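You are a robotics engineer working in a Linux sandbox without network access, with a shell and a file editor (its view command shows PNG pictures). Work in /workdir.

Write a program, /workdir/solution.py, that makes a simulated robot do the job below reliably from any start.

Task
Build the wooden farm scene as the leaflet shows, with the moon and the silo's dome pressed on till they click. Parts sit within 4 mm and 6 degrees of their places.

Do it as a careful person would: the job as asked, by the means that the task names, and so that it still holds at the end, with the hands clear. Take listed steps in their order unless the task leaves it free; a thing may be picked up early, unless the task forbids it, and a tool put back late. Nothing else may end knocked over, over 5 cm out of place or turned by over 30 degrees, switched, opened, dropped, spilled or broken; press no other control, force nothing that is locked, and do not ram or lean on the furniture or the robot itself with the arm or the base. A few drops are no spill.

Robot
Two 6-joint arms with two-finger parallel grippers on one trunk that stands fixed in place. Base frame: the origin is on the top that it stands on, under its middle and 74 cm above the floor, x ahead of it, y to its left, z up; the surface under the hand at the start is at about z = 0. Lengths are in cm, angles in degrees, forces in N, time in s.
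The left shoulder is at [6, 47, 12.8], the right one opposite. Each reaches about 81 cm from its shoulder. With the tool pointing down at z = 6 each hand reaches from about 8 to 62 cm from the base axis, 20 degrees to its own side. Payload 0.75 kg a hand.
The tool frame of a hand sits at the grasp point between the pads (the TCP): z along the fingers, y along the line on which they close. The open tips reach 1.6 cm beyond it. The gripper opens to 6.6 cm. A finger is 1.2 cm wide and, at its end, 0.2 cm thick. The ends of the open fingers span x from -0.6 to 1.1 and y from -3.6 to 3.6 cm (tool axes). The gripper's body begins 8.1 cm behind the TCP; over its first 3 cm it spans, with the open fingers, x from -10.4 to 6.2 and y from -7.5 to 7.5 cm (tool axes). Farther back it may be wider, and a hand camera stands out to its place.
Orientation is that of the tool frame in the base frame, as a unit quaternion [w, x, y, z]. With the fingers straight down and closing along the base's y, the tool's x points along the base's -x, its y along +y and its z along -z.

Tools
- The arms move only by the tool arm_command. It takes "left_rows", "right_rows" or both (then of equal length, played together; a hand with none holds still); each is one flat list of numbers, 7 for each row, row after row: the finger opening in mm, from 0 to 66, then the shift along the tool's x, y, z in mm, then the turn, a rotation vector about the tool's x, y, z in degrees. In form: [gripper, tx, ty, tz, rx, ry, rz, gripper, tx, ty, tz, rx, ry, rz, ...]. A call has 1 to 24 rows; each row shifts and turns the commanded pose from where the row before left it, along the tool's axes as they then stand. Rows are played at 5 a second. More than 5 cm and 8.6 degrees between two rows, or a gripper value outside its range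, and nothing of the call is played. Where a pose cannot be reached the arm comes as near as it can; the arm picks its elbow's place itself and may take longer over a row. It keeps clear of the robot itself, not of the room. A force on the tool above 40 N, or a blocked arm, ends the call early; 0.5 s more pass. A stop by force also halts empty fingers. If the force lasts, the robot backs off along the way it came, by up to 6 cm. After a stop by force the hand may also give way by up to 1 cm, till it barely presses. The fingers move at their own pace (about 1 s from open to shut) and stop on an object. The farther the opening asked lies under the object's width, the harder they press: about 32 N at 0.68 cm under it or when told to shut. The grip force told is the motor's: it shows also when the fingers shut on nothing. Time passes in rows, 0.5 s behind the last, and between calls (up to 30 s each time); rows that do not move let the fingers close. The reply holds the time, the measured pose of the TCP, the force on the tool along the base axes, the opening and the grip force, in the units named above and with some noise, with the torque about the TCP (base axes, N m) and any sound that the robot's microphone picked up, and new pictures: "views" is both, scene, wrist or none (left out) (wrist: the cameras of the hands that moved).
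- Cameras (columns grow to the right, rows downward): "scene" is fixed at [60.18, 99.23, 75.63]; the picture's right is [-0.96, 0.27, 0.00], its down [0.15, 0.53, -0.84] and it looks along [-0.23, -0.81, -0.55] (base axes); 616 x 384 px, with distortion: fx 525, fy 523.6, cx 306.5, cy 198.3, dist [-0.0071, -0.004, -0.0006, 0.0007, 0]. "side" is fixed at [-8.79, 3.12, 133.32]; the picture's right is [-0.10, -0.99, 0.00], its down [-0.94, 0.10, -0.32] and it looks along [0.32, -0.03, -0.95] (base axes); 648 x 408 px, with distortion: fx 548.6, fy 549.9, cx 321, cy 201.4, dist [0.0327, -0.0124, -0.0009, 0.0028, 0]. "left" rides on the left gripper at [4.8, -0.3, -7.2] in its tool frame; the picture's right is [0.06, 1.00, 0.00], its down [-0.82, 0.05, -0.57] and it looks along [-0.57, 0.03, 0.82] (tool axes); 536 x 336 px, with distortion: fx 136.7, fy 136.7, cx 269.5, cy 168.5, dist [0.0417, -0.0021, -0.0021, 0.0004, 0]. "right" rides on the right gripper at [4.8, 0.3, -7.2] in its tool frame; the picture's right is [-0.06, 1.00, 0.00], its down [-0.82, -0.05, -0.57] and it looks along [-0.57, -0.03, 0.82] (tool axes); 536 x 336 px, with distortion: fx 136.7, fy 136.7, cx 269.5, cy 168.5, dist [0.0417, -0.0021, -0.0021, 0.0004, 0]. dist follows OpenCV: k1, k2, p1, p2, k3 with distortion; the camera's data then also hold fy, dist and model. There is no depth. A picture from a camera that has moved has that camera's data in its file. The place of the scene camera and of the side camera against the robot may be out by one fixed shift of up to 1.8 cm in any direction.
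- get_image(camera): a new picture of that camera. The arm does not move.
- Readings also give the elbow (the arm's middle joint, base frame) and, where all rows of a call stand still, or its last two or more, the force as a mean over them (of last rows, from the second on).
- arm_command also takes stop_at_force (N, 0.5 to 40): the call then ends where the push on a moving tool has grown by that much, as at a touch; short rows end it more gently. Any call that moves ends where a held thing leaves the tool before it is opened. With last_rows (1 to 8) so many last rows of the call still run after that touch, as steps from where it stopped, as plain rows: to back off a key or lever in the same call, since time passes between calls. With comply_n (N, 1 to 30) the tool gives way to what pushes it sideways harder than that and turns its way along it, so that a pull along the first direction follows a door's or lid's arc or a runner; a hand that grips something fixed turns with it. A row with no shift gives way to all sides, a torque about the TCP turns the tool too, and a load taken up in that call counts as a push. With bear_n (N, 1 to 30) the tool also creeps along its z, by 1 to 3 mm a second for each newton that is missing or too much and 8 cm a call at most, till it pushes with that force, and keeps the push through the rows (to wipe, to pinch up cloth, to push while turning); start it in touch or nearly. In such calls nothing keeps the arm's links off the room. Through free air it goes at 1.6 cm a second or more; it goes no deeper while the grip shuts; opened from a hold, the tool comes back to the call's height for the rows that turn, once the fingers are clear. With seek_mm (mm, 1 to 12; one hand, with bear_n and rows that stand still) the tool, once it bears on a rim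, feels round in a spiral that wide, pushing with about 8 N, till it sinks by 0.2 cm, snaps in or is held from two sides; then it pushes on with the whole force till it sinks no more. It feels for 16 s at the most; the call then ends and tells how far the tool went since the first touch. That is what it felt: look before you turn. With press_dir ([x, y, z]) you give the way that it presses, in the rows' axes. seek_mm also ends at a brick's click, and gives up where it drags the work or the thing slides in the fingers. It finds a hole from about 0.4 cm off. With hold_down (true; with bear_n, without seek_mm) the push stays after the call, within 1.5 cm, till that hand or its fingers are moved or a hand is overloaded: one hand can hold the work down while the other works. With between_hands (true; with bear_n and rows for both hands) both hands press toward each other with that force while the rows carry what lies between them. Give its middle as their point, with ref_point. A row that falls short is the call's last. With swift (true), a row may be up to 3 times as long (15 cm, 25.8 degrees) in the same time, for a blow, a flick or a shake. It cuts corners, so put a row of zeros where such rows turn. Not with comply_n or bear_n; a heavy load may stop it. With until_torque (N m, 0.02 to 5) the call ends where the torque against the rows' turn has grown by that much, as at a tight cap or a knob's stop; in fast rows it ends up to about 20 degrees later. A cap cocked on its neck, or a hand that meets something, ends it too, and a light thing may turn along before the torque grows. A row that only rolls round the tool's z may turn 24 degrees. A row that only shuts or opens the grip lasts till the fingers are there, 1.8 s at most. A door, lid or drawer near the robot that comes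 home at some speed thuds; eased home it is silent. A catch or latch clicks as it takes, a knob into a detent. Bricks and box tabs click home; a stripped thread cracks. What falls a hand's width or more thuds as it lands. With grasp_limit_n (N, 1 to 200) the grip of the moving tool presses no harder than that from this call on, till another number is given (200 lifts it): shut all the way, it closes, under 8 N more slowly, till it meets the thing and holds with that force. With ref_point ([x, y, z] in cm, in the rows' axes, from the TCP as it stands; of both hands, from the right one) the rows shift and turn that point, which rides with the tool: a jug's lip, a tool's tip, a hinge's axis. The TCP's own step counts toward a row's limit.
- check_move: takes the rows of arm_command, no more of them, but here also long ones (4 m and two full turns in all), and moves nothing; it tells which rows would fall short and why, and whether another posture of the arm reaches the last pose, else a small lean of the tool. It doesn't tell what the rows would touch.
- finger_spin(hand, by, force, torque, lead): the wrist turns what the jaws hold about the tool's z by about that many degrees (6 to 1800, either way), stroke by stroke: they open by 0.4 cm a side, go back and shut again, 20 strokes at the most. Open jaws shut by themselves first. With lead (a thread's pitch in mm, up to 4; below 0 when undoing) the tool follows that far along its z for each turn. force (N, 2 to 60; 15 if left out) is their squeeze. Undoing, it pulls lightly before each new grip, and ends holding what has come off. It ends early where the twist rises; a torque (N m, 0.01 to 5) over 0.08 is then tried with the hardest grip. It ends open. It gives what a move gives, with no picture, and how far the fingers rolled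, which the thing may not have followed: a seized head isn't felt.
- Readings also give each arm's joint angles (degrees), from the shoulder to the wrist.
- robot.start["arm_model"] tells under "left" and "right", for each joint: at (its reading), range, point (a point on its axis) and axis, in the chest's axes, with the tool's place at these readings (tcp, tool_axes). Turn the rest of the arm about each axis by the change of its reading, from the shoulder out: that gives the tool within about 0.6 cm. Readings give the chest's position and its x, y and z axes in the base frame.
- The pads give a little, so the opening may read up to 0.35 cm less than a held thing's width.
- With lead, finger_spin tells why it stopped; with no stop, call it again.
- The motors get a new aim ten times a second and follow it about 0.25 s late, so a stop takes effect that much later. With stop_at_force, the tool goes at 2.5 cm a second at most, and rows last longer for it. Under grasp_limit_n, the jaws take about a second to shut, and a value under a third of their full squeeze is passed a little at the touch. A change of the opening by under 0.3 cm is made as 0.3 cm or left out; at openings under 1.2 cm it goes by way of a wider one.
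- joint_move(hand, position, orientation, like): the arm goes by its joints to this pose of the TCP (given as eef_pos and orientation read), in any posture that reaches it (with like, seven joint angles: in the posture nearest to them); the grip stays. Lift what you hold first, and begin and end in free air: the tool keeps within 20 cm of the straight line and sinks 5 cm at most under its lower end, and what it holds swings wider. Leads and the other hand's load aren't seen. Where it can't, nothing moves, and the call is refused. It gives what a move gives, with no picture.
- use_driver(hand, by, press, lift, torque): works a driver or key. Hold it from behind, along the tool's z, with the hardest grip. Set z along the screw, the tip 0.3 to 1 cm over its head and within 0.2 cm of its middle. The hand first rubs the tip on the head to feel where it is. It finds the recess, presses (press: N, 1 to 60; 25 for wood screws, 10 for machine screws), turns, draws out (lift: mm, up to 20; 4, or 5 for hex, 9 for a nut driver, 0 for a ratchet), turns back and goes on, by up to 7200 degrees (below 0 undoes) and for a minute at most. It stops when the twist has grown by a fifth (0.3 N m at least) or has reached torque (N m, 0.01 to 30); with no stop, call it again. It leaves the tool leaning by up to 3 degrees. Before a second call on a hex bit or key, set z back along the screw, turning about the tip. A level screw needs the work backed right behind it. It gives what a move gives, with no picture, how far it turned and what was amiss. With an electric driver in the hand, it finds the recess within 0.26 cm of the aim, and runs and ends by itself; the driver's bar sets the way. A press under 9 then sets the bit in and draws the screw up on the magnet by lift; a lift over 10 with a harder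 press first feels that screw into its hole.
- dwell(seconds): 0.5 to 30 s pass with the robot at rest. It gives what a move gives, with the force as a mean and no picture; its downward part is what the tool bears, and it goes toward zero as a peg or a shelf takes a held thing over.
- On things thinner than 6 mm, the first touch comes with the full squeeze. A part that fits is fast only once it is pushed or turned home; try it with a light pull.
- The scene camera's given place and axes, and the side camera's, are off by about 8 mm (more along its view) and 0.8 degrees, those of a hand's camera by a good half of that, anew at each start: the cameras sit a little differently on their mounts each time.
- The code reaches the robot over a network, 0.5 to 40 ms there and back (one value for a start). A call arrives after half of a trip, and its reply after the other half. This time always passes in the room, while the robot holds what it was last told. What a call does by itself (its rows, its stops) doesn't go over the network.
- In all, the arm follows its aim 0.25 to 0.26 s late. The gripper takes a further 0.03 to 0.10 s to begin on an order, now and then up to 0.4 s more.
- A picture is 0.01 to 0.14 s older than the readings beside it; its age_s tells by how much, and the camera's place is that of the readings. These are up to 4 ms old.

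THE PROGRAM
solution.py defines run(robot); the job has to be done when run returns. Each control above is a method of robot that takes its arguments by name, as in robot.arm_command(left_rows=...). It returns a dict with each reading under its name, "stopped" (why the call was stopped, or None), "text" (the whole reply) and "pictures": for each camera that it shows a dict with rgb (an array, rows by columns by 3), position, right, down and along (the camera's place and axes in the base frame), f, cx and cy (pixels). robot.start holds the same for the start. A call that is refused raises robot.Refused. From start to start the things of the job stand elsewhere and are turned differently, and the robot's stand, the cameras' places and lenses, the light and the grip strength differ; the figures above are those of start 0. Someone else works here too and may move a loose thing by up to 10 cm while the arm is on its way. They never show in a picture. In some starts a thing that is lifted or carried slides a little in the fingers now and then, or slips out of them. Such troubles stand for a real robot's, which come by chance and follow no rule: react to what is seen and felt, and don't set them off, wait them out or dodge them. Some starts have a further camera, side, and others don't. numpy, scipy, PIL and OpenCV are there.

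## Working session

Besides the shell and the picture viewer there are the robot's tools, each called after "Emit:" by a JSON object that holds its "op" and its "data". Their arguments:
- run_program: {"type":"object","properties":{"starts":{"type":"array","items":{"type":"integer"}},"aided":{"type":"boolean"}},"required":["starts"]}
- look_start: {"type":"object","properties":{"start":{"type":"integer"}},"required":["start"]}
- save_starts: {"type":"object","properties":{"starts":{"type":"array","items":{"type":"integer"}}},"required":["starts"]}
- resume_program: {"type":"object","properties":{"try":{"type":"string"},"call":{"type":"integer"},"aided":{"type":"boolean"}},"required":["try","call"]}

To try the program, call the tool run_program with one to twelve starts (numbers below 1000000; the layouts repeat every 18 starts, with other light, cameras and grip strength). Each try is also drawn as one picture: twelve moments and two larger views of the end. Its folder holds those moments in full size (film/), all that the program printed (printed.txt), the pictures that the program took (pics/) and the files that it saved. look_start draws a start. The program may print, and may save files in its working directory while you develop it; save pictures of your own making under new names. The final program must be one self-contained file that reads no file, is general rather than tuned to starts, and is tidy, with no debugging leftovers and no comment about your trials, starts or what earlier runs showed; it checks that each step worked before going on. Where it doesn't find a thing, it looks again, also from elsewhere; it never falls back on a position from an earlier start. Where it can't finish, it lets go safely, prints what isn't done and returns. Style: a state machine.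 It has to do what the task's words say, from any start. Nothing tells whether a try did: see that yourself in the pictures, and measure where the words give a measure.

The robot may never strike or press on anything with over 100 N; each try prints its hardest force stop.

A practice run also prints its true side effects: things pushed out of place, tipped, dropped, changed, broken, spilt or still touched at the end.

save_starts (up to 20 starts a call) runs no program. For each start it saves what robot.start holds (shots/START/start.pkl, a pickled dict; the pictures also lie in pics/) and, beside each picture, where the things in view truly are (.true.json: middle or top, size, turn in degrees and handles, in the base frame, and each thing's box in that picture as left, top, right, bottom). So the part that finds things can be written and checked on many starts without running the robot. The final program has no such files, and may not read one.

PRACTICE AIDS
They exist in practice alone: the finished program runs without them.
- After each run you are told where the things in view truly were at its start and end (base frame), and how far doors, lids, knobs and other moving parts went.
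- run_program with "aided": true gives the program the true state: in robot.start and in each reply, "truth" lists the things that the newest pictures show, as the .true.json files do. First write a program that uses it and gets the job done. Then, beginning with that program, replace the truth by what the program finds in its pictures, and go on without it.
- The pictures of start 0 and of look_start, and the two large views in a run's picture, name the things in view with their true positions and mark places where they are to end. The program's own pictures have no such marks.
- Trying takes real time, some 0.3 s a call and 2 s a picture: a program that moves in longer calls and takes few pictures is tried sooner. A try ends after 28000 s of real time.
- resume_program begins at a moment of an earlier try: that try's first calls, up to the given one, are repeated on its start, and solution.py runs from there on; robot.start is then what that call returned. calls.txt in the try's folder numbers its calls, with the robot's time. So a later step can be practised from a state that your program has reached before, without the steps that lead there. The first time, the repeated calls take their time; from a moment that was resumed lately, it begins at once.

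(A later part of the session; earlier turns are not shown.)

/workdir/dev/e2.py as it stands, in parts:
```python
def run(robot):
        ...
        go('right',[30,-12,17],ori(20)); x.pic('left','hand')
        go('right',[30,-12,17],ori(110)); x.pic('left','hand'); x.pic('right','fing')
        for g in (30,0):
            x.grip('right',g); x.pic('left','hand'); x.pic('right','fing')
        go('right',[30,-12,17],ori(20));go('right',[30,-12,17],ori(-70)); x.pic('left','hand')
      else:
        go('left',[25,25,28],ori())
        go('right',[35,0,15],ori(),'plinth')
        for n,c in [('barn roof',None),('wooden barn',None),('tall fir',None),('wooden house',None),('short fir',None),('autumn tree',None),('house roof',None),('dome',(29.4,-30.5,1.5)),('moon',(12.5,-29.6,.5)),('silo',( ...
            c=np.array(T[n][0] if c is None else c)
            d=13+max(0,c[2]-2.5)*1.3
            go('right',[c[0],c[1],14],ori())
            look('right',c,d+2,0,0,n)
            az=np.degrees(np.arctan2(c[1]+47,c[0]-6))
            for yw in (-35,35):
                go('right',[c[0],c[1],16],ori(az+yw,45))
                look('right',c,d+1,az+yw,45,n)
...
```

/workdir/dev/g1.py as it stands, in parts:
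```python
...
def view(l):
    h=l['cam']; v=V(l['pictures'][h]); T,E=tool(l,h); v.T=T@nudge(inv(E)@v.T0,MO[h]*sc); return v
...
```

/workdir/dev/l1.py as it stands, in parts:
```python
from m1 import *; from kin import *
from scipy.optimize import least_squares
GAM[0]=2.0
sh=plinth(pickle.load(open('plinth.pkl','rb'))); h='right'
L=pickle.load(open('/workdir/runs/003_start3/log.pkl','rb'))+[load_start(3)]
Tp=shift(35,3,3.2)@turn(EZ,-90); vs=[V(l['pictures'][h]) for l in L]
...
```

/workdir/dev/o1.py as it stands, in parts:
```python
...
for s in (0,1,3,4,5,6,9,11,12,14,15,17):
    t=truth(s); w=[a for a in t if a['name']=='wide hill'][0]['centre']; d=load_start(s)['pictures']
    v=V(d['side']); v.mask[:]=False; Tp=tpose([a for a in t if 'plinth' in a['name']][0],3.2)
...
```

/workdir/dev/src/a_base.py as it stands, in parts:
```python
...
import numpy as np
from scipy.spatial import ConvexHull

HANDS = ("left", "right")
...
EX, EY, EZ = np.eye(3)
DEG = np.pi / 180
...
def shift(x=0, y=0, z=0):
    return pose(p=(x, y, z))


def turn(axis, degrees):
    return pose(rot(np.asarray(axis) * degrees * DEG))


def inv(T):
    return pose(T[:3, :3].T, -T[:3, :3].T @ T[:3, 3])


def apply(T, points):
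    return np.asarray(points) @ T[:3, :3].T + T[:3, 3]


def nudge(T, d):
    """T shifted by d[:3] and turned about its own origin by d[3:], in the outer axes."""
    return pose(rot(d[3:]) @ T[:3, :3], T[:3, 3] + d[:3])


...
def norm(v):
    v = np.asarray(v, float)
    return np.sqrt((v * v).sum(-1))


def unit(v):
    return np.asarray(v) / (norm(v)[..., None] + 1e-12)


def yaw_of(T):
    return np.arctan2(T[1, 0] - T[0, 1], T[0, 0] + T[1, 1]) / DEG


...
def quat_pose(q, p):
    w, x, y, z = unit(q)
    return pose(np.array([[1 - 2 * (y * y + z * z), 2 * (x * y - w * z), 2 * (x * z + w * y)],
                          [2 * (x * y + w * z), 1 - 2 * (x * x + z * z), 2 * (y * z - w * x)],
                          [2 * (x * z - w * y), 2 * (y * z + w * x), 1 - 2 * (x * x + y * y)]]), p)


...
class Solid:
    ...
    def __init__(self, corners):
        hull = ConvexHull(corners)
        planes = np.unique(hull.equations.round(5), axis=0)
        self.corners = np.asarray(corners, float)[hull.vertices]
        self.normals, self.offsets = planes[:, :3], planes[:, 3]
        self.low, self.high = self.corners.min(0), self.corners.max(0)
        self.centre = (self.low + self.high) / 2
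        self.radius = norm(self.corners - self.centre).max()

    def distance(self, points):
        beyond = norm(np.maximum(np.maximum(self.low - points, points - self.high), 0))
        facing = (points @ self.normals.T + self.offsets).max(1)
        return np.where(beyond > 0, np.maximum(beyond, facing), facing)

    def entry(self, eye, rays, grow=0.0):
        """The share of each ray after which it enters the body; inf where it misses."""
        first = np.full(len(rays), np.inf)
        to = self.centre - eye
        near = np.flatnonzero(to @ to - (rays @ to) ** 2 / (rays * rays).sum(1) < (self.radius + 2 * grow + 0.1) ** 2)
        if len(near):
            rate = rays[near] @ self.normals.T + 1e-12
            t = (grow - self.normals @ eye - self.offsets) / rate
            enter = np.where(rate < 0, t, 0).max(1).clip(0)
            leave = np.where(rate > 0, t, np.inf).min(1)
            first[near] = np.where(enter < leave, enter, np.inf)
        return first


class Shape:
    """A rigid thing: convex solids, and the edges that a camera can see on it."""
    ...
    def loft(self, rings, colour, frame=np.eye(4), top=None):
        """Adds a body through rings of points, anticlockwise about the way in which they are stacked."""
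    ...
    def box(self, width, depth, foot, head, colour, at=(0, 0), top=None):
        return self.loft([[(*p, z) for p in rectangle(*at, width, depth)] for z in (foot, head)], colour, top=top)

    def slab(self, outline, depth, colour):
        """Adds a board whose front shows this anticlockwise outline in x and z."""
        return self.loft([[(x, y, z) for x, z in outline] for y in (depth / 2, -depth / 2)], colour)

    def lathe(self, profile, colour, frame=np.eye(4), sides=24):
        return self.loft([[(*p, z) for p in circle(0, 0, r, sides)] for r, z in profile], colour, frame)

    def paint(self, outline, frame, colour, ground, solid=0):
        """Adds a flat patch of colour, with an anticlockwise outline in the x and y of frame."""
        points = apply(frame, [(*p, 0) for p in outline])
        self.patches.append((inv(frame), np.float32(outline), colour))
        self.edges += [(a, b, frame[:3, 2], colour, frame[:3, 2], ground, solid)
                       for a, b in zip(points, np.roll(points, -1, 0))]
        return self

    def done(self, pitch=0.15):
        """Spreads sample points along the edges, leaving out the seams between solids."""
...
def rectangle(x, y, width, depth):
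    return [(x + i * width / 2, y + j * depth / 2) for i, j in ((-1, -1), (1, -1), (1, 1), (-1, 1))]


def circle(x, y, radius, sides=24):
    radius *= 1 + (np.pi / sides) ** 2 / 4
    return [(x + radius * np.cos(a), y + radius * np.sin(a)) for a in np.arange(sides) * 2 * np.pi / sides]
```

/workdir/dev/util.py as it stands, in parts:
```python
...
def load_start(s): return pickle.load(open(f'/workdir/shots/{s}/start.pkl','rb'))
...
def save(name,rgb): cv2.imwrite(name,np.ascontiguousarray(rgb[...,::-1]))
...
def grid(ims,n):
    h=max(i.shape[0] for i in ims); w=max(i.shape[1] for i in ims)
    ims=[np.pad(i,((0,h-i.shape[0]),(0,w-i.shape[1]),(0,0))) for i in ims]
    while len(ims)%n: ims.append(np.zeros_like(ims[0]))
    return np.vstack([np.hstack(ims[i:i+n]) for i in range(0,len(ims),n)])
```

```bash
cd /workdir/dev/src && python3 - <<'E'
s=open('a_base.py').read()
s=s.replace('''from scipy.spatial import ConvexHull
''','''from scipy.optimize import least_squares
from scipy.sparse.csgraph import dijkstra
from scipy.spatial import ConvexHull
''')
s=s.replace('''        self.radius = norm(self.corners - self.centre).max()

    def distance''','''        self.radius = norm(self.corners - self.centre).max()
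        skin, pitch = [self.corners], np.clip(self.radius / 12, 0.35, 1.5)
        for face, k in itertools.product(range(len(hull.simplices)), range(3)):
            if face < hull.neighbors[face, k] and hull.equations[face, :3] @ hull.equations[hull.neighbors[face, k], :3] < 0.999:
                a, b = hull.points[np.delete(hull.simplices[face], k)]
                skin.append(np.linspace(a, b, int(norm(b - a) / pitch) + 2))
        skin = np.vstack(skin)
        self.skin = skin[np.unique((skin / (0.8 * pitch)).round(), axis=0, return_index=True)[1]]

    def distance''')
open('a_base.py','w').write(s)
E
cat > b_kit.py <<'E'


class Body:
    def __init__(self, shape, place=None):
        self.shape, self.pose = shape, place

    @property
    def centre(self):
        return apply(self.pose, self.shape.centre)


# ---------------------------------------------------------------- the kit
# In a part's own axes x runs to the right, y to the back and z up from its lowest point.

MAT, DECK, BOARD, TAB, HOLE = 0.6, 3.2, 0.6, 1.2, 1.2
SLOTS = {"sky": (0, 7.8, 12), "wide hill": (0, 5.3, 9.6), "green hill": (-5.5, 3.2, 6), "ploughed hill": (5.5, 3.2, 4.8),
         "cow": (0, -7.2, 2.2), "left fence": (-7.5, -7.6, 3.6), "right fence": (7.5, -7.6, 3.6)}
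RACK = {"sky": (0, 7.5), "wide hill": (0, 0), "green hill": (-6.5, -6.5), "ploughed hill": (6.5, -6.5),
        "cow": (0, -19.5), "left fence": (-6, -13), "right fence": (5, -13)}
HOLES = {"tall fir": (10, 0.6), "left fir": (-10, -4.6), "right fir": (10, -4.6), "autumn tree": (1.2, -3.6)}
PEGS = {"barn": (-6.2, -0.8), "house": (5.2, -1.4), "silo": (-1.2, 0.5)}
MOON_PEG = shift(3.5, -BOARD / 2, 12.25) @ turn(EX, 90)


def front(depth):
    return shift(y=-depth / 2) @ turn(EX, 90)


def plinth_shape():
    """The plinth, with its origin in the middle of its top."""
    shape, top = Shape().box(24, 18.4, MAT - DECK, 0, "wood", top="grass"), np.eye(4)
    for x, y, length in SLOTS.values():
        shape.paint(rectangle(x, y, length + 0.06, BOARD + 0.06), top, "hole", "grass")
    for x, y in HOLES.values():
        shape.paint(circle(x, y, 0.43, 12), top, "hole", "grass")
    shape.paint(rectangle(*PEGS["barn"], 5, 3.6), top, "red", "grass").box(1, 1, 0, 1.1, "wood", PEGS["barn"])
    shape.paint(rectangle(*PEGS["house"], 4.2, 3.2), top, "white", "grass").box(1, 1, 0, 1.1, "wood", PEGS["house"])
    shape.paint(circle(*PEGS["silo"], 1.3), top, "grey", "grass")
    shape.lathe([(0.4, 0), (0.4, 0.95), (0.3, 1.1)], "wood", shift(*PEGS["silo"]), 12)
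    return shape.paint([(-6.62, -2.65), (-5.99, -4.88), (-3.55, -6.83), (-3.31, -9.2), (-2.08, -9.2), (-2.4, -6.22),
                        (-4.94, -4.19), (-5.37, -2.65)], top, "sand", "grass").done()


def rack_shape():
    """The holders on the mat, with the origin on the table under the wide hill's."""
    shape = Shape()
    for name, at in RACK.items():
        shape.box(SLOTS[name][2] + 1.3, 2, MAT, MAT + TAB, "wood", at)
    for at in ((47, 6), (53, 6), (59, 6), (63.5, -0.5)):
        shape.box(2.4, 2.4, MAT, MAT + TAB, "wood", at)
    return shape.done()


def board_shape(name, colour, width, top, pieces=1):
    shape = Shape().slab(rectangle(0, TAB / 2, SLOTS[name][2], TAB), BOARD, colour)
    cuts = np.linspace(-width / 2, width / 2, pieces + 1)
    for left, right in zip(cuts, cuts[1:]):
        crest = [(x, top(x)) for x in np.linspace(right, left, 12 // pieces + 2)]
        shape.slab([(left, TAB), (right, TAB)] + crest, BOARD, colour)
    return shape


def fence_shape():
    shape = Shape().slab(rectangle(0, TAB / 2, 3.6, TAB), BOARD, "white")
    for x in np.linspace(-2.4, 2.4, 5):
        shape.slab([(x - 0.6, TAB), (x + 0.6, TAB), (x + 0.6, 3.3), (x, 4), (x - 0.6, 3.3)], BOARD, "white")
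    return shape


def cow_shape():
    shape = Shape().slab([(-1.35, TAB), (1.8, TAB), (1.8, 3.63), (1.57, 4.14), (-0.97, 4.14), (-1.5, 3.2)], BOARD, "black")
    shape.slab([(-1.5, 3.2), (-0.97, 4.14), (-1.37, 4.7), (-2.15, 4.43), (-2.5, 3.8)], BOARD, "black")
    for spot in ((-0.6, 3.06, 0.39), (0.7, 3.35, 0.5)):
        shape.paint(circle(*spot, 12), front(BOARD), "white", "black")
    return shape.slab(rectangle(0, TAB / 2, 2.2, TAB), BOARD, "black")


def tree_shape(crown, colour):
    return Shape().lathe([(0.33, 0), (0.4, 0.1), (0.4, crown[0][1])], "bark", sides=12).lathe(crown, colour, sides=16)


def fir_shape(height):
    upper = zip((1.14, 1.07, 0.95, 0.83, 0.6, 0.35, 0.06), np.linspace(3.3, height, 7))
    return tree_shape([(0.6, 2), (0.8, 2.3), (1.08, 2.7), *upper], "fir")


def ball(radius, middle, lowest):
    return [(radius * np.cos(a), middle + radius * np.sin(a)) for a in np.arange(lowest, 90, 14) * DEG]


class Part(Body):
    """A piece of the kit.

    seat is its place on the piece that carries it, which it reaches along its own -z over depth.
    It looks the same after 1/turns of a full turn. pinches are (point, axis, width) for the fingers.
    """

    def __init__(self, name, shape, carrier, seat, depth, turns, pinches):
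        super().__init__(shape.done())
        self.name, self.carrier, self.seat, self.depth, self.pinches = name, carrier, seat, depth, pinches
        self.kind = name.replace("left ", "").replace("right ", "")
        self.turns = np.array([turn(EZ, 360 * k / turns) for k in range(turns)])
        self.round = turns > 4
        self.seated = False

    @property
    def goal(self):
        return self.carrier.pose @ self.seat


def kit(plinth):
    """The parts in the order of the leaflet."""
    parts = {}

    def add(name, shape, seat, depth, turns, pinches, on=None):
        parts[name] = Part(name, shape, parts[on] if on else plinth, seat, depth, turns, pinches)

    def flat(name, shape, spots, turns=1):
        add(name, shape, shift(*SLOTS[name][:2], -TAB), TAB, turns, [((x, 0, z), EY, BOARD) for x, z in spots])

    def across(width, depth, *heights):
        return [((0, 0, z), axis, size) for z in heights for axis, size in ((EX, width), (EY, depth))]

    def tree(name, shape, height, width):
        add(name, shape, shift(*HOLES[name], -HOLE), HOLE, 24, [((0, 0, height), EY, width)])

    sky = board_shape("sky", "navy", 21, lambda x: 15.5 - 2.2 * (x / 10.5) ** 2)
    flat("sky", sky.lathe([(0.4, 0), (0.4, 0.7)], "wood", MOON_PEG, 12), [(0, 13.8), (-2, 13.7), (-4, 13.5)])
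    add("moon", Shape().lathe([(1.75, 0), (1.75, 1.2)], "cream"), MOON_PEG, 0.7, 24, [((0, 0, 0.7), EY, 3.5)], "sky")
    flat("wide hill", board_shape("wide hill", "lime", 21, lambda x: 8.5 - 0.9 * np.sin(x / 4), 4),
         [(x, z) for x in (-9.1, 9.1) for z in (5, 6.2, 7.4)])
    flat("green hill", board_shape("green hill", "pine", 10, lambda x: 6.1 - 3.2 * ((x + 5) / 10) ** 2),
         [(-3.7, 3.6), (-3.7, 4.8), (-2.5, 4.8)])
    flat("ploughed hill", board_shape("ploughed hill", "soil", 10, lambda x: 5.5 - 2.8 * ((x - 5) / 10) ** 2),
         [(3.7, 3.2), (3.7, 4.2), (2.5, 4.2), (0, 3.5), (-2, 2.8)])
    add("house", Shape().box(4.2, 3.2, 0, 4, "white").box(1, 1, 4, 4.8, "wood"), shift(*PEGS["house"]), 1.1, 1,
        across(4.2, 3.2, 2.6))
    add("silo", Shape().lathe([(1.3, 0), (1.3, 6)], "grey").lathe([(0.4, 6), (0.4, 6.7)], "wood", sides=12),
        shift(*PEGS["silo"]), 1.1, 24, [((0, 0, 4.6), EY, 2.6)])
    add("barn", Shape().box(5, 3.6, 0, 3.6, "red").box(1, 1, 3.6, 4.4, "wood"), shift(*PEGS["barn"]), 1.1, 1,
        across(5, 3.6, 2.3))
    add("house roof", Shape().slab([(-2.4, 0), (2.4, 0), (2.4, 0.9), (0, 2.9), (-2.4, 0.9)], 3.6, "slate"),
        shift(z=4), 0.8, 2, [((0, 0, 1.3), EY, 3.6)], "house")
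    add("dome", Shape().lathe([(1.45, 0)] + ball(1.45, 0.85, 0), "teal"), shift(z=6), 0.7, 24,
        [((0, 0, 0.7), EY, 2.9)], "silo")
    gambrel = [(-2.8, 0), (2.8, 0), (2.8, 0.9), (1.75, 2.25), (0, 2.9), (-1.75, 2.25), (-2.8, 0.9)]
    add("barn roof", Shape().slab(gambrel, 4, "maroon"), shift(z=3.6), 0.8, 2, [((0, 0, 1.4), EY, 4)], "barn")
    tree("tall fir", fir_shape(8.8), 3.4, 2.25)
    tree("left fir", fir_shape(6.8), 3.3, 2.25)
    tree("right fir", fir_shape(6.8), 3.3, 2.25)
    tree("autumn tree", tree_shape(ball(1.4, 4, -70), "orange"), 4, 2.8)
    flat("cow", cow_shape(), [(0.1, 2.9)])
    flat("left fence", fence_shape(), [(0, 2.6)], 2)
    flat("right fence", fence_shape(), [(0, 2.6)], 2)
    return parts
E
cat > c_arm.py <<'E'


# ---------------------------------------------------------------- the arms

UPPER, BEND, FORE, HAND = 30.585, 11.227, 30.0, 19.975
LOWEST, HIGHEST = np.array([-60, -70, 21, -165, 14, -165]), np.array([150, 64, 160, 165, 110, 165])
WIDEST, TIP = 6.6, 1.6


def finger_shape(side):
    sections = ((-7.5, 0, 3.7, 2.85), (-4.8, 0.15, 5.5, 2.85), (0, 0.25, 2.1, 0.85), (TIP, 0.3, 1.1, 0.3))
    rings = [[(*p, z) for p in rectangle(x, side * thick / 2, wide, thick)] for z, x, wide, thick in sections]
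    return Shape().loft(rings[:3], "black").loft(rings[2:], "black").done(1)


FINGERS = {side: finger_shape(side) for side in (1, -1)}
PALM = (Shape().box(3.4, 14.9, -9.7, -7.45, "black").box(6, 8, -13, -7.45, "black")
        .box(4.4, 4.6, -12.5, -8.2, "black", (-8.2, 0)).box(4, 4, -13.5, -10.5, "black", (-5, 0))
        .box(3.2, 1.8, -9.3, -7.2, "black", (4.6, 0)).box(6.6, 7, -22.5, -13, "black").done(1))
FOREARM = Shape().box(6.5, 8, -3, FORE + 2, "black").done(2)
UPPER_ARM = Shape().box(9, 10, 4, UPPER + 3, "black", (-2, 0)).done(2)


class Arm:
    """One arm. Its joints q are the true ones: what the motors read, plus offsets found with its camera."""

    def __init__(self, hand, reading):
        self.hand = hand
        side = 1 if hand == "right" else -1
        self.shoulder = np.array([6, -47 * side, reading["chest position"][2]])
        self.signs = np.array([side, 1, 1, side, 1, side])
        self.offsets, self.mount = np.zeros(6), None
        self.load, self.hold = None, None
        self.read(reading)
        self.aim, self.opening = self.q.copy(), WIDEST

    def read(self, reading):
        self.told = quat_pose(reading[self.hand + "_orientation"], reading[self.hand + "_eef_pos"])
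        self.q = self.solve(self.told, within=False) + self.offsets
        self.tool = self.frames(self.q)[-1]
        self.width = reading[self.hand + "_gripper_width"]
        self.squeeze = reading[self.hand + "_grip_force"]
        self.force = np.array(reading[self.hand + "_ft_force"])
        if self.load:
            self.load.pose = self.tool @ self.hold

    def frames(self, q):
        """The poses of the upper arm, the forearm and the tool."""
        a = q * self.signs
        waist = shift(*self.shoulder) @ turn(EZ, a[0])
        upper = waist @ turn(EY, a[1] + BEND)
        fore = upper @ shift(z=UPPER) @ turn(EY, a[2] - BEND)
        return upper, fore, fore @ shift(z=FORE) @ turn(EZ, a[3]) @ turn(EY, a[4]) @ turn(EZ, a[5]) @ shift(z=HAND)

    def solve(self, T, within=True):
        """The joints for one tool pose or many; nan where they would leave their range."""
        x, y, z = np.moveaxis(T[..., :3, 3] - HAND * T[..., :3, 2] - self.shoulder, -1, 0)
        elbow = np.arccos(np.clip((x * x + y * y + z * z - UPPER ** 2 - FORE ** 2) / (2 * UPPER * FORE), -1, 1))
        waist = np.arctan2(y, x)
        lean = np.arctan2(np.hypot(x, y), z) - np.arctan2(FORE * np.sin(elbow), UPPER + FORE * np.cos(elbow))
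        cw, sw, cp, sp = (f(a)[..., None] for a in (waist, lean + elbow) for f in (np.cos, np.sin))
        outward, v = cw * T[..., 0, :3] + sw * T[..., 1, :3], cw * T[..., 1, :3] - sw * T[..., 0, :3]
        u, w = cp * outward - sp * T[..., 2, :3], sp * outward + cp * T[..., 2, :3]
        q = np.stack([waist, lean - BEND * DEG, elbow + BEND * DEG, np.arctan2(v[..., 2], u[..., 2]),
                      np.arccos(np.clip(w[..., 2], -1, 1)), np.arctan2(w[..., 1], -w[..., 0])], -1) / DEG * self.signs
        return np.where(((q > LOWEST) & (q < HIGHEST)).all(-1)[..., None], q, np.nan) if within else q

    def bodies(self, q=None, width=None, hold=None):
        """The arm's links, and what it carries if a hold is given, as (shape, pose)."""
        upper, fore, tool = self.frames(self.q if q is None else q)
        half = (self.width if width is None else width) / 2
        links = [(FINGERS[side], tool @ shift(y=side * half)) for side in FINGERS]
        links += [(PALM, tool), (FOREARM, fore), (UPPER_ARM, upper)]
        return links + [(hold[0], tool @ hold[1])] if hold else links

    @property
    def carried(self):
        return (self.load.shape, self.hold) if self.load else None


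def strain(q):
    """How awkward joint angles are: zero well inside their range, inf outside it."""
    room = np.minimum(q - LOWEST, HIGHEST - q)
    return np.nan_to_num((np.clip(1 - room / [10, 10, 20, 40, 20, 25], 0, 1) ** 2).sum(-1), nan=np.inf)


# ---------------------------------------------------------------- keeping clear

REACH_PER_DEGREE = np.array([60, 55, 45, 22, 24, 11]) * DEG
ROOM = 2.5


class Obstacles:
    def __init__(self, bodies):
        self.items = [(solid, T, inv(T)) for shape, T in bodies for solid in shape.solids]
        corners = [apply(T, solid.corners) for solid, T, _ in self.items]
        self.low, self.high = np.array([c.min(0) for c in corners]), np.array([c.max(0) for c in corners])

    def clearance(self, bodies, enough=ROOM, hopeless=-np.inf):
        """The gap to these bodies, up to enough; the search ends once it is under hopeless."""
        for shape, T in bodies:
            back = inv(T)
            for solid in shape.solids:
                skin = apply(T, solid.skin)
                apart = norm(np.maximum(np.maximum(self.low - skin.max(0), skin.min(0) - self.high), 0))
                for k in np.argsort(apart):
                    if apart[k] > max(enough, 0):
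                        break
                    other, place, into = self.items[k]
                    enough = min(enough, other.nearest(apply(into, skin), enough),
                                 solid.nearest(apply(back @ place, other.skin), enough))
                    if enough < hopeless:
                        return enough
        return enough


def route(arm, goal, obstacles):
    """Joint waypoints from where the arm is to goal that keep clear, or None."""
    def clearance(q, enough, hopeless=-np.inf):
        return obstacles.clearance(arm.bodies(q, hold=arm.carried), enough, hopeless)

    def marks(q):
        return apply(arm.frames(q)[-1], [(0, 0, 6), (-10, 0, -10), (0, 7, -8), (0, -7, -8), (0, 0, -HAND)])

    def spare(q):
        here = marks(q)
        needed = min(ROOM, *(room - 0.15 + 0.15 * norm(here - there).max() for room, there in ends))
        return clearance(q, needed + 4, needed) - needed

    def open_between(a, b):
        travel = 3 * max(norm(marks(a + (b - a) * (k + 1) / 3) - marks(a + (b - a) * k / 3)).max() for k in range(3)) + 1e-6
        gone = 0.5
        while gone < travel:
            left = spare(a + (b - a) * gone / travel)
            if left < 0:
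                return False
            gone += left + 1
        return True

    ends = [(clearance(q, ROOM), marks(q)) for q in (arm.q, goal)]
    if open_between(arm.q, goal):
        return [goal]
    chance = np.random.default_rng(0)
    nodes = [arm.solve(shift(z=up) @ arm.frames(q)[-1] @ shift(z=-back))
             for q in (arm.q, goal) for up, back in ((4, 0), (10, 0), (18, 0), (0, 5), (0, 10), (6, 6), (12, 8))]
    for share in np.linspace(0, 1, 60):
        raised = np.array([0, -30, 15, 0, 0, 0]) * chance.random()
        nodes.append(arm.q + share * (goal - arm.q) + raised + chance.normal(size=6) * [8, 4, 8, 12, 12, 15])
    nodes = np.array([arm.q, goal] + [q for q in nodes if np.isfinite(strain(q)) and (q > LOWEST).all() and (q < HIGHEST).all() and spare(q) > 0])
    cost = norm((nodes[:, None] - nodes) * REACH_PER_DEGREE) + 3
    tested = set()
    for _ in range(250):
        length, before = dijkstra(cost, indices=1, return_predecessors=True)
        if np.isinf(length[0]):
            break
        chain = [0]
        while chain[-1] != 1:
            chain.append(before[chain[-1]])
        for a, b in zip(chain, chain[1:]):
            if (a, b) not in tested and not open_between(*(nodes[[b, a]] if b == 1 else nodes[[a, b]])):
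                cost[a, b] = cost[b, a] = 0
                break
            tested.add((a, b))
        else:
            return list(nodes[chain[1:]])
    return None
E
python3 - <<'E'
s=open('/workdir/dev/src/a_base.py').read()
s=s.replace('''    def entry(self''','''    def nearest(self, points, enough):
        """The least distance of these points, where it is under enough."""
        beyond = norm(np.maximum(np.maximum(self.low - points, points - self.high), 0))
        points = points[beyond <= max(enough, 0)]
        return self.distance(points).min() if len(points) else enough

    def entry(self''')
open('/workdir/dev/src/a_base.py','w').write(s)
E
cd /workdir/dev; cat > build.py <<'E'
#!/usr/bin/env python3
"""build.py [extra.py ...] : concatenates src/*.py (+ extras) into /workdir/solution.py and dev/sol.py"""
import sys,glob
t=''.join(open(f).read() for f in sorted(glob.glob('/workdir/dev/src/*.py')))
open('/workdir/dev/sol.py','w').write(t)
if sys.argv[1:]!=['-']:
    open('/workdir/solution.py','w').write(t+''.join('\n\n'+open('/workdir/dev/'+f).read() for f in sys.argv[1:]))
E
python3 build.py - && python3 -c "
import time; t=time.time()
from sol import *; from util import load_start
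pl=Body(plinth_shape(),shift(30,-2,3.2)@turn(EZ,-90)); P=kit(pl); print(time.time()-t)
st=load_start(0); a=Arm('left',st); print(a.q,a.tool.round(2))
for p in P.values(): p.pose=p.goal; print(p.name,len(p.shape.points),[len(s.skin) for s in p.shape.solids],end='; ')
o=Obstacles([(p.shape,p.pose) for p in [pl,*P.values()]]+Arm('right',st).bodies())
t=time.time()
for i in range(20): c=o.clearance(a.bodies(),7)
print(c,(time.time()-t)/20)
"
```

```text
0.8740105628967285
[ 53.85446878  25.88253787  54.27000073  -0.1767644  100.85750932
  53.47892871] [[-1.000e+00  1.000e-02 -1.000e-02  3.416e+01]
 [ 1.000e-02  1.000e+00  2.000e-02  8.550e+00]
 [ 1.000e-02  2.000e-02 -1.000e+00  2.237e+01]
 [ 0.000e+00  0.000e+00  0.000e+00  1.000e+00]]
sky 1036 [112, 70, 32]; moon 336 [152]; wide hill 832 [112, 147, 143, 138, 140]; green hill 454 [92, 136]; ploughed hill 442 [76, 130]; house 344 [136, 32]; silo 1116 [456, 32]; barn 368 [144, 32]; house roof 288 [126]; dome 696 [281]; barn roof 372 [167]; tall fir 1156 [56, 366]; left fir 916 [56, 289]; right fir 916 [56, 289]; autumn tree 1008 [72, 269]; cow 274 [80, 35, 48]; left fence 360 [64, 49, 49, 45, 49, 49]; right fence 360 [64, 49, 49, 45, 49, 49]; 4.489485520784899 0.001236271858215332
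```

```bash
cd /workdir/dev && python3 -c "
from util import *
np.set_printoptions(suppress=True,linewidth=200)
ims=[]
for s in range(18):
  o=[]
  for h in('left','right'):
    im=load_start(s)['pictures'][h]['rgb']; l=np.log(im+10.); F=np.dstack([l.mean(2),l[...,0]-l[...,1],l[...,2]-l[...,1]])
    m=((F[...,1]<-.2)&(F[...,2]<-.3)).astype('u1'); n,lab,st,_=cv2.connectedComponentsWithStats(m); k=1+st[1:,4].argmax(); m=cv2.erode((lab==k).astype('u1'),np.ones((3,3)))>0
    o+=[st[k,4],np.median(F[m],0).round(2),F[m].std(0).round(2),im.mean((0,1)).round(0)]
    if s in(2,7,9,14): ims.append(cv2.resize(im[::-1,::-1],None,fx=.6,fy=.6,interpolation=cv2.INTER_AREA))
  print(s,*o)
save('/tmp/a.png',grid(ims,4))
"
```

```text
0 19684 [ 4.49 -0.45 -0.82] [0.14 0.05 0.08] [121. 107.  76.] 16902 [ 4.75 -0.43 -0.67] [0.23 0.05 0.08] [121. 112.  84.]
1 9034 [ 4.59 -0.56 -0.69] [0.17 0.05 0.07] [122. 117.  99.] 11634 [ 4.84 -0.45 -0.63] [0.19 0.06 0.09] [142. 131. 106.]
2 13503 [ 4.46 -0.46 -0.72] [0.17 0.06 0.08] [93. 83. 62.] 12431 [ 4.66 -0.45 -0.72] [0.14 0.04 0.07] [123. 111.  85.]
3 12666 [ 4.44 -0.48 -0.76] [0.16 0.05 0.08] [109.  96.  73.] 12581 [ 4.54 -0.45 -0.71] [0.17 0.04 0.07] [113. 102.  77.]
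4 17296 [ 4.48 -0.48 -0.81] [0.15 0.05 0.07] [110.  99.  72.] 14857 [ 4.95 -0.39 -0.67] [0.22 0.05 0.09] [147. 135. 103.]
5 14634 [ 4.61 -0.5  -0.76] [0.17 0.05 0.08] [120. 110.  84.] 12627 [ 4.87 -0.48 -0.67] [0.18 0.05 0.07] [141. 133. 105.]
6 8794 [ 4.61 -0.49 -0.8 ] [0.16 0.05 0.06] [133. 119.  91.] 9970 [ 4.9  -0.43 -0.67] [0.21 0.05 0.09] [148. 138. 108.]
7 10606 [ 4.47 -0.45 -0.75] [0.15 0.06 0.09] [112.  99.  74.] 8135 [ 4.76 -0.39 -0.74] [0.2  0.04 0.08] [145. 126.  93.]
8 11249 [ 4.45 -0.52 -0.78] [0.18 0.05 0.07] [110. 101.  77.] 3972 [ 4.46 -0.51 -0.69] [0.22 0.07 0.09] [119. 108.  90.]
9 5832 [ 4.53 -0.49 -0.8 ] [0.16 0.05 0.07] [130. 113.  88.] 10688 [ 4.78 -0.43 -0.64] [0.23 0.04 0.1 ] [143. 129. 102.]
10 12101 [ 4.57 -0.47 -0.77] [0.18 0.05 0.08] [126. 111.  85.] 9483 [ 4.63 -0.38 -0.71] [0.2  0.05 0.08] [127. 106.  80.]
11 10495 [ 4.28 -0.5  -0.78] [0.17 0.05 0.05] [108.  96.  76.] 16089 [ 4.6  -0.46 -0.65] [0.22 0.05 0.08] [118. 110.  88.]
12 15461 [ 4.42 -0.57 -0.72] [0.17 0.06 0.08] [95. 91. 73.] 9516 [ 4.79 -0.5  -0.64] [0.18 0.05 0.07] [136. 129. 107.]
13 12265 [ 4.8  -0.51 -0.71] [0.18 0.06 0.08] [131. 125.  99.] 16011 [ 4.97 -0.42 -0.61] [0.19 0.05 0.08] [151. 142. 113.]
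14 5347 [ 4.49 -0.5  -0.81] [0.26 0.07 0.13] [128. 111.  87.] 16674 [ 4.91 -0.36 -0.57] [0.24 0.05 0.09] [137. 126.  98.]
15 9012 [ 4.38 -0.48 -0.79] [0.22 0.05 0.07] [107.  92.  71.] 9749 [ 4.7  -0.42 -0.7 ] [0.21 0.06 0.11] [130. 114.  87.]
16 11929 [ 4.49 -0.51 -0.75] [0.17 0.05 0.07] [109. 100.  78.] 15863 [ 4.78 -0.44 -0.71] [0.16 0.04 0.07] [128. 116.  87.]
17 13630 [ 4.3  -0.47 -0.8 ] [0.15 0.06 0.08] [98. 87. 63.] 9841 [ 4.81 -0.45 -0.69] [0.21 0.06 0.1 ] [143. 131. 100.]
```

View /tmp/a.png

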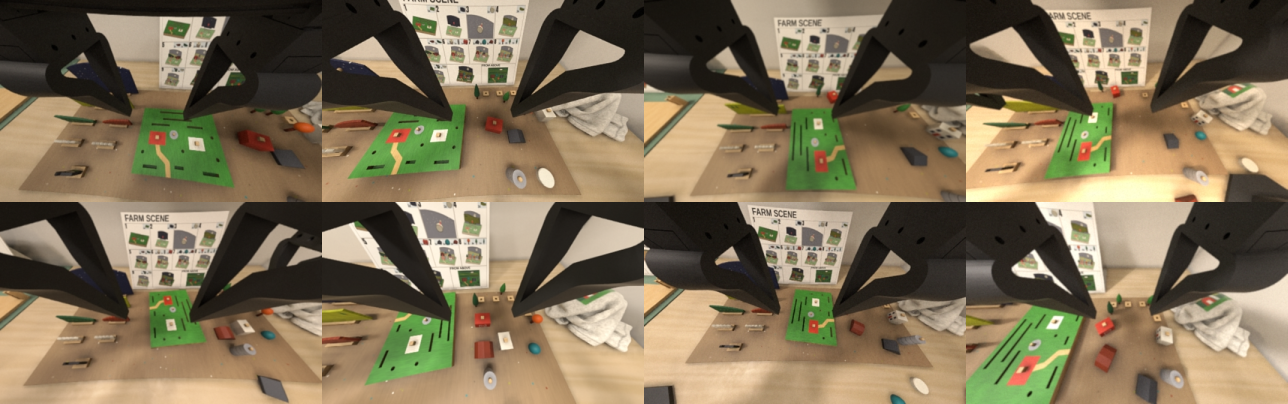

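```bash
cd /workdir/dev/src && cat > d_see.py <<'E'


# ---------------------------------------------------------------- seeing

# Each colour as the mean and the spread of log brightness, log red/green and log blue/green.
COLOURS = {
    "grass": ((4.6, -0.47, -0.73), (0.35, 0.09, 0.14)),
}


def likeness(tone, colour):
    if colour not in COLOURS:
        return np.zeros(tone.shape[:-1])
    mean, spread = COLOURS[colour]
    return 1 / (1 + ((((tone - mean) / spread) ** 2).sum(-1) / 9) ** 3)


class View:
    """A picture from a hand's camera; screens are the bodies of the robot that may hide things in it."""

    def __init__(self, picture, place, screens, tint=0, slack=(0.04, 0.15)):
        self.pose, self.screens, self.slack = place, screens, slack
        self.focal = np.array([picture["f"], picture.get("fy", picture["f"])])
        self.middle = np.array([picture["cx"], picture["cy"]])
        self.bend = np.array(picture.get("dist", np.zeros(5)), float)
        rgb = np.float32(picture["rgb"])
        self.size = np.array(rgb.shape[1::-1])
        self.light = cv2.GaussianBlur((rgb / 255) ** 2, (0, 0), 0.5)
        r, g, b = np.moveaxis(np.log(cv2.GaussianBlur(rgb, (0, 0), 0.6) + 10), 2, 0)
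        self.tone = np.float32(np.dstack([(r + g + b) / 3, r - g, b - g]) - tint)

    def project(self, points, place=None):
        local = apply(inv(self.pose if place is None else place), points)
        x, y = np.moveaxis(local[..., :2] / np.maximum(local[..., 2:], 0.01), -1, 0)
        k1, k2, p1, p2, k3 = self.bend
        far = np.maximum(1, np.hypot(x, y) / 3)
        x, y = x / far, y / far
        r = x * x + y * y
        grow = 1 + r * (k1 + r * (k2 + r * k3))
        return self.middle + self.focal * np.stack([x * grow + 2 * p1 * x * y + p2 * (r + 2 * x * x),
                                                    y * grow + p1 * (r + 2 * y * y) + 2 * p2 * x * y], -1)

    def rays(self, pixels):
        flat = cv2.undistortPoints(((pixels - self.middle) / self.focal).reshape(-1, 1, 2), np.eye(3), self.bend)
        return unit(np.insert(flat.reshape(-1, 2), 2, 1, axis=1)) @ self.pose[:3, :3].T

    def inside(self, pixels, border=4):
        return ((pixels > border) & (pixels < self.size - 1 - border)).all(-1)


def sample(image, pixels):
    return cv2.remap(image, np.float32(pixels), None, cv2.INTER_CUBIC, borderMode=cv2.BORDER_REPLICATE)


def unhidden(eye, points, bodies, grow=0.08):
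    free = np.ones(len(points), bool)
    if len(points):
        middle = points.mean(0)
        way, size = middle - eye, norm(points - middle).max()
        for shape, T in bodies:
            to = apply(T, shape.centre) - eye
            if norm(to - way * np.clip(to @ way / (way @ way), 0, 1)) < shape.radius + size + 2 * grow:
                start, rays = apply(inv(T), eye), (points - eye) @ T[:3, :3]
                for solid in shape.solids:
                    free &= (1 - solid.entry(start, rays, grow)) * norm(rays) < 0.25
    return free


class Edges:
    """The edges of a shape that a camera at place should show, and what its picture has near them."""

    def __init__(self, view, place, shape, T, others, step=2):
        self.view, self.place = view, place
        eye = apply(inv(T), place[:3, 3])
        rays = shape.points - eye
        facing = (shape.normals * rays[:, None]).sum(2) < 0
        outline = facing[:, 0] != facing[:, 1]
        i = np.flatnonzero(outline | (facing[:, 0] & shape.marked))
        at = view.project(apply(T, shape.points[i]), place)
        along = (view.project(apply(T, shape.points[i] + 0.01 * shape.along[i]), place) - at) / 0.01
        keep = view.inside(at)
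        keep &= np.diff(np.floor(np.cumsum(norm(along) * shape.length[i] * keep) / step), prepend=0) > 0
        i, at, along = i[keep], at[keep], along[keep]
        self.world = apply(T, shape.points[i])
        keep = unhidden(place[:3, 3], self.world, view.screens, 0.15) & unhidden(place[:3, 3], self.world, others)
        for number, solid in enumerate(shape.solids):
            keep &= (shape.owner[i] == number) | (solid.entry(eye, rays[i], -0.005) > 0.995)
        i, self.at, self.world = i[keep], at[keep], self.world[keep]
        self.own, self.outline = shape.points[i], outline[i]
        onward = np.where(outline[i, None], shape.normals[i].sum(1), shape.inward[i, 1])
        across = unit(along[keep] @ [[0, 1], [-1, 0]])
        way = ((view.project(apply(T, self.own + 0.01 * onward), place) - self.at) * across).sum(1)
        self.across = across * np.where(way < 0, -1, 1)[:, None]
        self.before = shape.colours[i, 1 - facing[i, 0]]
        self.beyond = np.where(outline[i], "", shape.colours[i, 1])

    def evidence(self, steps):
        tone = sample(self.view.tone, self.at[:, None] + steps[:, None] * self.across[:, None])
        found = np.zeros((2, *tone.shape[:2]))
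        for side, colours in enumerate((self.before, self.beyond)):
            for colour in set(colours):
                found[side, colours == colour] = likeness(tone[colours == colour], colour)
        return found

    def match_colour(self, reach):
        """Finds, across each edge, where the one colour gives way to the other."""
        steps = np.arange(-14.5, 15) * reach / 10
        before, beyond = self.evidence(steps)
        total = np.cumsum(np.pad(before - beyond, ((0, 0), (1, 0))), 1)
        drop = (2 * total[:, 5:-5] - total[:, :-10] - total[:, 10:]) / 5
        places = np.arange(-10, 11) * reach / 10
        best = (drop * np.exp(-0.3 * (places / reach) ** 2)).argmax(1)
        self.miss, self.weight = places[best], drop[np.arange(len(best)), best].clip(0, 1) ** 2

    def match_contrast(self, reach):
        """Finds, across each edge, the steepest change that has the right colour beside it."""
        steps = np.arange(-reach - 1.5, reach + 1.6, 0.5)
        line = self.at[:, None] + steps[:, None] * self.across[:, None]
        light = sum(sample(self.view.light, line + k * (self.across @ [[0, 1], [-1, 0]])[:, None]) for k in (-0.8, 0, 0.8)) / 3
        shade = 255 * np.sqrt(light.clip(0))
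        slope, contrast = norm(light[:, 3:] - light[:, :-3]), norm(shade[:, 4:-1] - shade[:, 1:-4])
        places = steps[1:-4] + 0.75
        (inner, _), (outer, beyond) = self.evidence(places - 1.5), self.evidence(places + 1.5)
        right = np.maximum(inner, beyond)
        right = np.where((self.before == self.beyond)[:, None], inner * beyond, right * (1 - 0.5 * outer * inner))
        peak = (slope[:, 1:-1] >= slope[:, 2:]) & (slope[:, 1:-1] > slope[:, :-2])
        merit = peak * np.sqrt(contrast) * (0.15 + right) * np.exp(-0.5 * (places / reach) ** 2)
        row, best = np.arange(len(merit)), merit.argmax(1)
        a, b, c = (slope[row, best + k] for k in range(3))
        self.miss = places[best] + 0.25 * np.clip((a - c) / (a - 2 * b + c - 1e-6), -1, 1)
        self.weight = peak[row, best] * np.clip((contrast[row, best] - 5) / 15, 0, 1) * np.clip(0.15 + 1.5 * right[row, best], 0, 1)

    def match(self, reach):
        self.miss = self.weight = np.zeros(len(self.at))
        if len(self.at):
            (self.match_colour if reach > 3 else self.match_contrast)(reach)
        return self

    def rates(self):
        """The pixels across each edge for a cm along each base axis."""
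        moved = self.view.project(self.world + 1e-3 * np.eye(3)[:, None], self.place)
        return ((moved - self.at) * self.across).sum(2).T / 1e-3


class Guess:
    """Where a shape is thought to be, and by how many cm and degrees that may be out in the axes of frame."""

    def __init__(self, shape, place, spread, frame=None):
        self.shape, self.first, self.change = shape, place, np.zeros(6)
        self.frame = shift(*place[:3, 3]) if frame is None else frame
        self.spread = np.array(spread) * [1, 1, 1, DEG, DEG, DEG] + 1e-6
        self.edges, self.doubt = [], self.spread

    @property
    def pose(self):
        return self.frame @ nudge(np.eye(4), self.change) @ inv(self.frame) @ self.first

    @property
    def expected(self):
        return sum(len(edges.at) for edges in self.edges)

    @property
    def quality(self):
        """The share of the expected edges that the pictures bear out."""
        return sum((edges.weight / (1 + (edges.left / 0.8) ** 4)).sum() for edges in self.edges) / (self.expected + 5)


def fit(views, guesses, others=(), reaches=(6, 3, 2, 1.5), step=2):
    """Moves the guesses, and the cameras within their slack, till the edges agree. Returns the cameras' poses."""
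    spread = np.concatenate([g.spread for g in guesses] + [np.repeat(v.slack, 3) * [1, 1, 1, DEG, DEG, DEG] for v in views])
    state = np.concatenate([g.change for g in guesses] + [np.zeros(6 * len(views))])
    places = [view.pose for view in views]
    for reach in reaches:
        blocks, found = [], []
        for k, guess in enumerate(guesses):
            rest = [(g.shape, g.pose) for g in guesses if g is not guess] + list(others)
            guess.edges = [Edges(v, place, guess.shape, guess.pose, rest, step).match(reach) for v, place in zip(views, places)]
            pivot, axes = apply(guess.frame, guess.change[:3]), guess.frame[:3, :3]
            for m, edges in enumerate(guess.edges, len(guesses)):
                rates, block = edges.rates(), np.zeros((len(edges.at), len(state)))
                block[:, 6 * k:6 * k + 6] = np.hstack([rates @ axes, np.cross(edges.world - pivot, rates) @ axes])
                block[:, 6 * m:6 * m + 6] = -np.hstack([rates, np.cross(edges.world - edges.place[:3, 3], rates)])
                blocks.append(block)
                found.append(edges)
        J, change = np.vstack(blocks), np.zeros(len(state))
        miss, weight = np.concatenate([e.miss for e in found]), np.concatenate([e.weight for e in found])
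        for scale in np.maximum(0.4, reach * np.array([1, 0.7, 0.5, 0.35, 0.3])):
            trust = weight / (1 + ((miss - J @ change) / scale) ** 2) ** 2 / max(0.6, reach / 4) ** 2
            H = J.T @ (J * trust[:, None]) + np.diag(spread ** -2)
            change = np.linalg.solve(H, J.T @ (trust * miss) - state / spread ** 2)
        state = state + change
        for edges, block in zip(found, blocks):
            edges.left = edges.miss - block @ change
        doubt = np.sqrt(np.diag(np.linalg.inv(H))).reshape(-1, 6)
        for k, guess in enumerate(guesses):
            guess.change, guess.doubt = state[6 * k:6 * k + 6], doubt[k]
        places = [nudge(view.pose, d) for view, d in zip(views, state.reshape(-1, 6)[len(guesses):])]
    return places


def green_patch(view):
    """The largest patch of grass at the plinth's height: its area, and its middle and turn as a pose."""
    cell = 0.25
    ground = np.insert(np.dstack(np.meshgrid(np.arange(5, 62, cell), np.arange(-40, 40, cell))), 2, DECK, axis=2)
    pixels = view.project(ground)
    green = np.uint8(view.inside(pixels) & (likeness(sample(view.tone, pixels), "grass") > 0.5))
    green = cv2.morphologyEx(cv2.morphologyEx(green, cv2.MORPH_CLOSE, np.ones((5, 5))), cv2.MORPH_OPEN, np.ones((9, 9)))
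    outlines = cv2.findContours(green, cv2.RETR_EXTERNAL, cv2.CHAIN_APPROX_SIMPLE)[0]
    if not outlines:
        return 0, None
    largest = max(outlines, key=cv2.contourArea)
    middle, _, angle = cv2.minAreaRect(largest)
    return cv2.contourArea(largest) * cell ** 2, shift(*(ground[0, 0, :2] + np.array(middle) * cell), DECK) @ turn(EZ, angle)


def sight_plinth(view, shape, expected=None):
    """Fits the plinth in a view whose own pose is doubtful. Returns the best guess, or None."""
    def attempt(place):
        guess = Guess(shape, place, np.zeros(6))
        fit([view], [guess], reaches=(30, 20, 12, 8, 5, 3, 2, 1.5), step=3)
        return guess

    view.slack = 2, 5
    best = None if expected is None else attempt(expected)
    if best is None or best.quality < 0.7:
        area, place = green_patch(view)
        if area > 60:
            best = max((attempt(place @ turn(EZ, 90 * k)) for k in range(4)), key=lambda guess: guess.quality)
    return best if best and best.quality > 0.55 and best.expected > 100 else None
E
cd ..; python3 build.py - && cat > t1.py <<'E'
from sol import *; from util import *
import time
np.set_printoptions(suppress=True,linewidth=200)
sh=plinth_shape()
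for s in range(18):
    st=load_start(s); arms={h:Arm(h,st) for h in HANDS}; o=[]
    for h in HANDS:
        p=st['pictures'][h]; u,_,vt=np.linalg.svd(Rc(p)); v=View(p,pose(u@vt,p['position']),arms[h].bodies()[:2])
        t=time.time(); g=sight_plinth(v,sh); o+=[round(green_patch(v)[0]),g and (round(float(g.quality),2),g.expected,round(yaw_of(g.pose))),round(time.time()-t,2)]
    print(s,*o)
E
python3 t1.py
```

```text
0 353 (0.84, 518, -84) 0.16 383 (0.71, 502, -90) 0.15
1 332 (0.86, 409, -90) 0.13 357 (0.77, 348, -90) 0.14
2 335 (0.89, 476, -92) 0.15 331 (0.8, 472, -90) 0.15
3 339 (0.88, 456, -90) 0.14 335 (0.77, 427, -89) 0.14
4 303 (0.82, 456, -89) 0.13 217 (0.69, 401, -90) 0.17
5 329 (0.87, 499, -92) 0.15 345 (0.78, 472, -87) 0.15
6 308 (0.79, 406, -88) 0.13 298 (0.66, 403, -90) 0.14
7 358 (0.83, 458, 4) 0.13 293 (0.7, 403, 0) 0.12
8 315 (0.85, 438, -90) 0.13 283 (0.72, 340, -93) 0.13
9 348 (0.78, 353, -171) 0.13 242 (0.62, 547, -176) 0.14
10 328 (0.88, 429, -86) 0.14 300 (0.65, 384, -90) 0.14
11 354 (0.78, 274, -90) 0.13 417 (0.79, 626, -90) 0.17
12 395 (0.84, 539, -90) 0.15 346 (0.71, 429, -87) 0.14
13 348 (0.84, 495, -84) 0.14 360 (0.71, 595, -93) 0.15
14 367 (0.79, 340, -4) 0.12 243 (0.71, 650, -6) 0.15
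15 303 (0.81, 382, 100) 0.14 388 (0.73, 549, 96) 0.15
16 313 (0.84, 439, -94) 0.14 355 (0.7, 654, -90) 0.17
17 312 (0.76, 568, 11) 0.14 155 (0.66, 578, 18) 0.14
```

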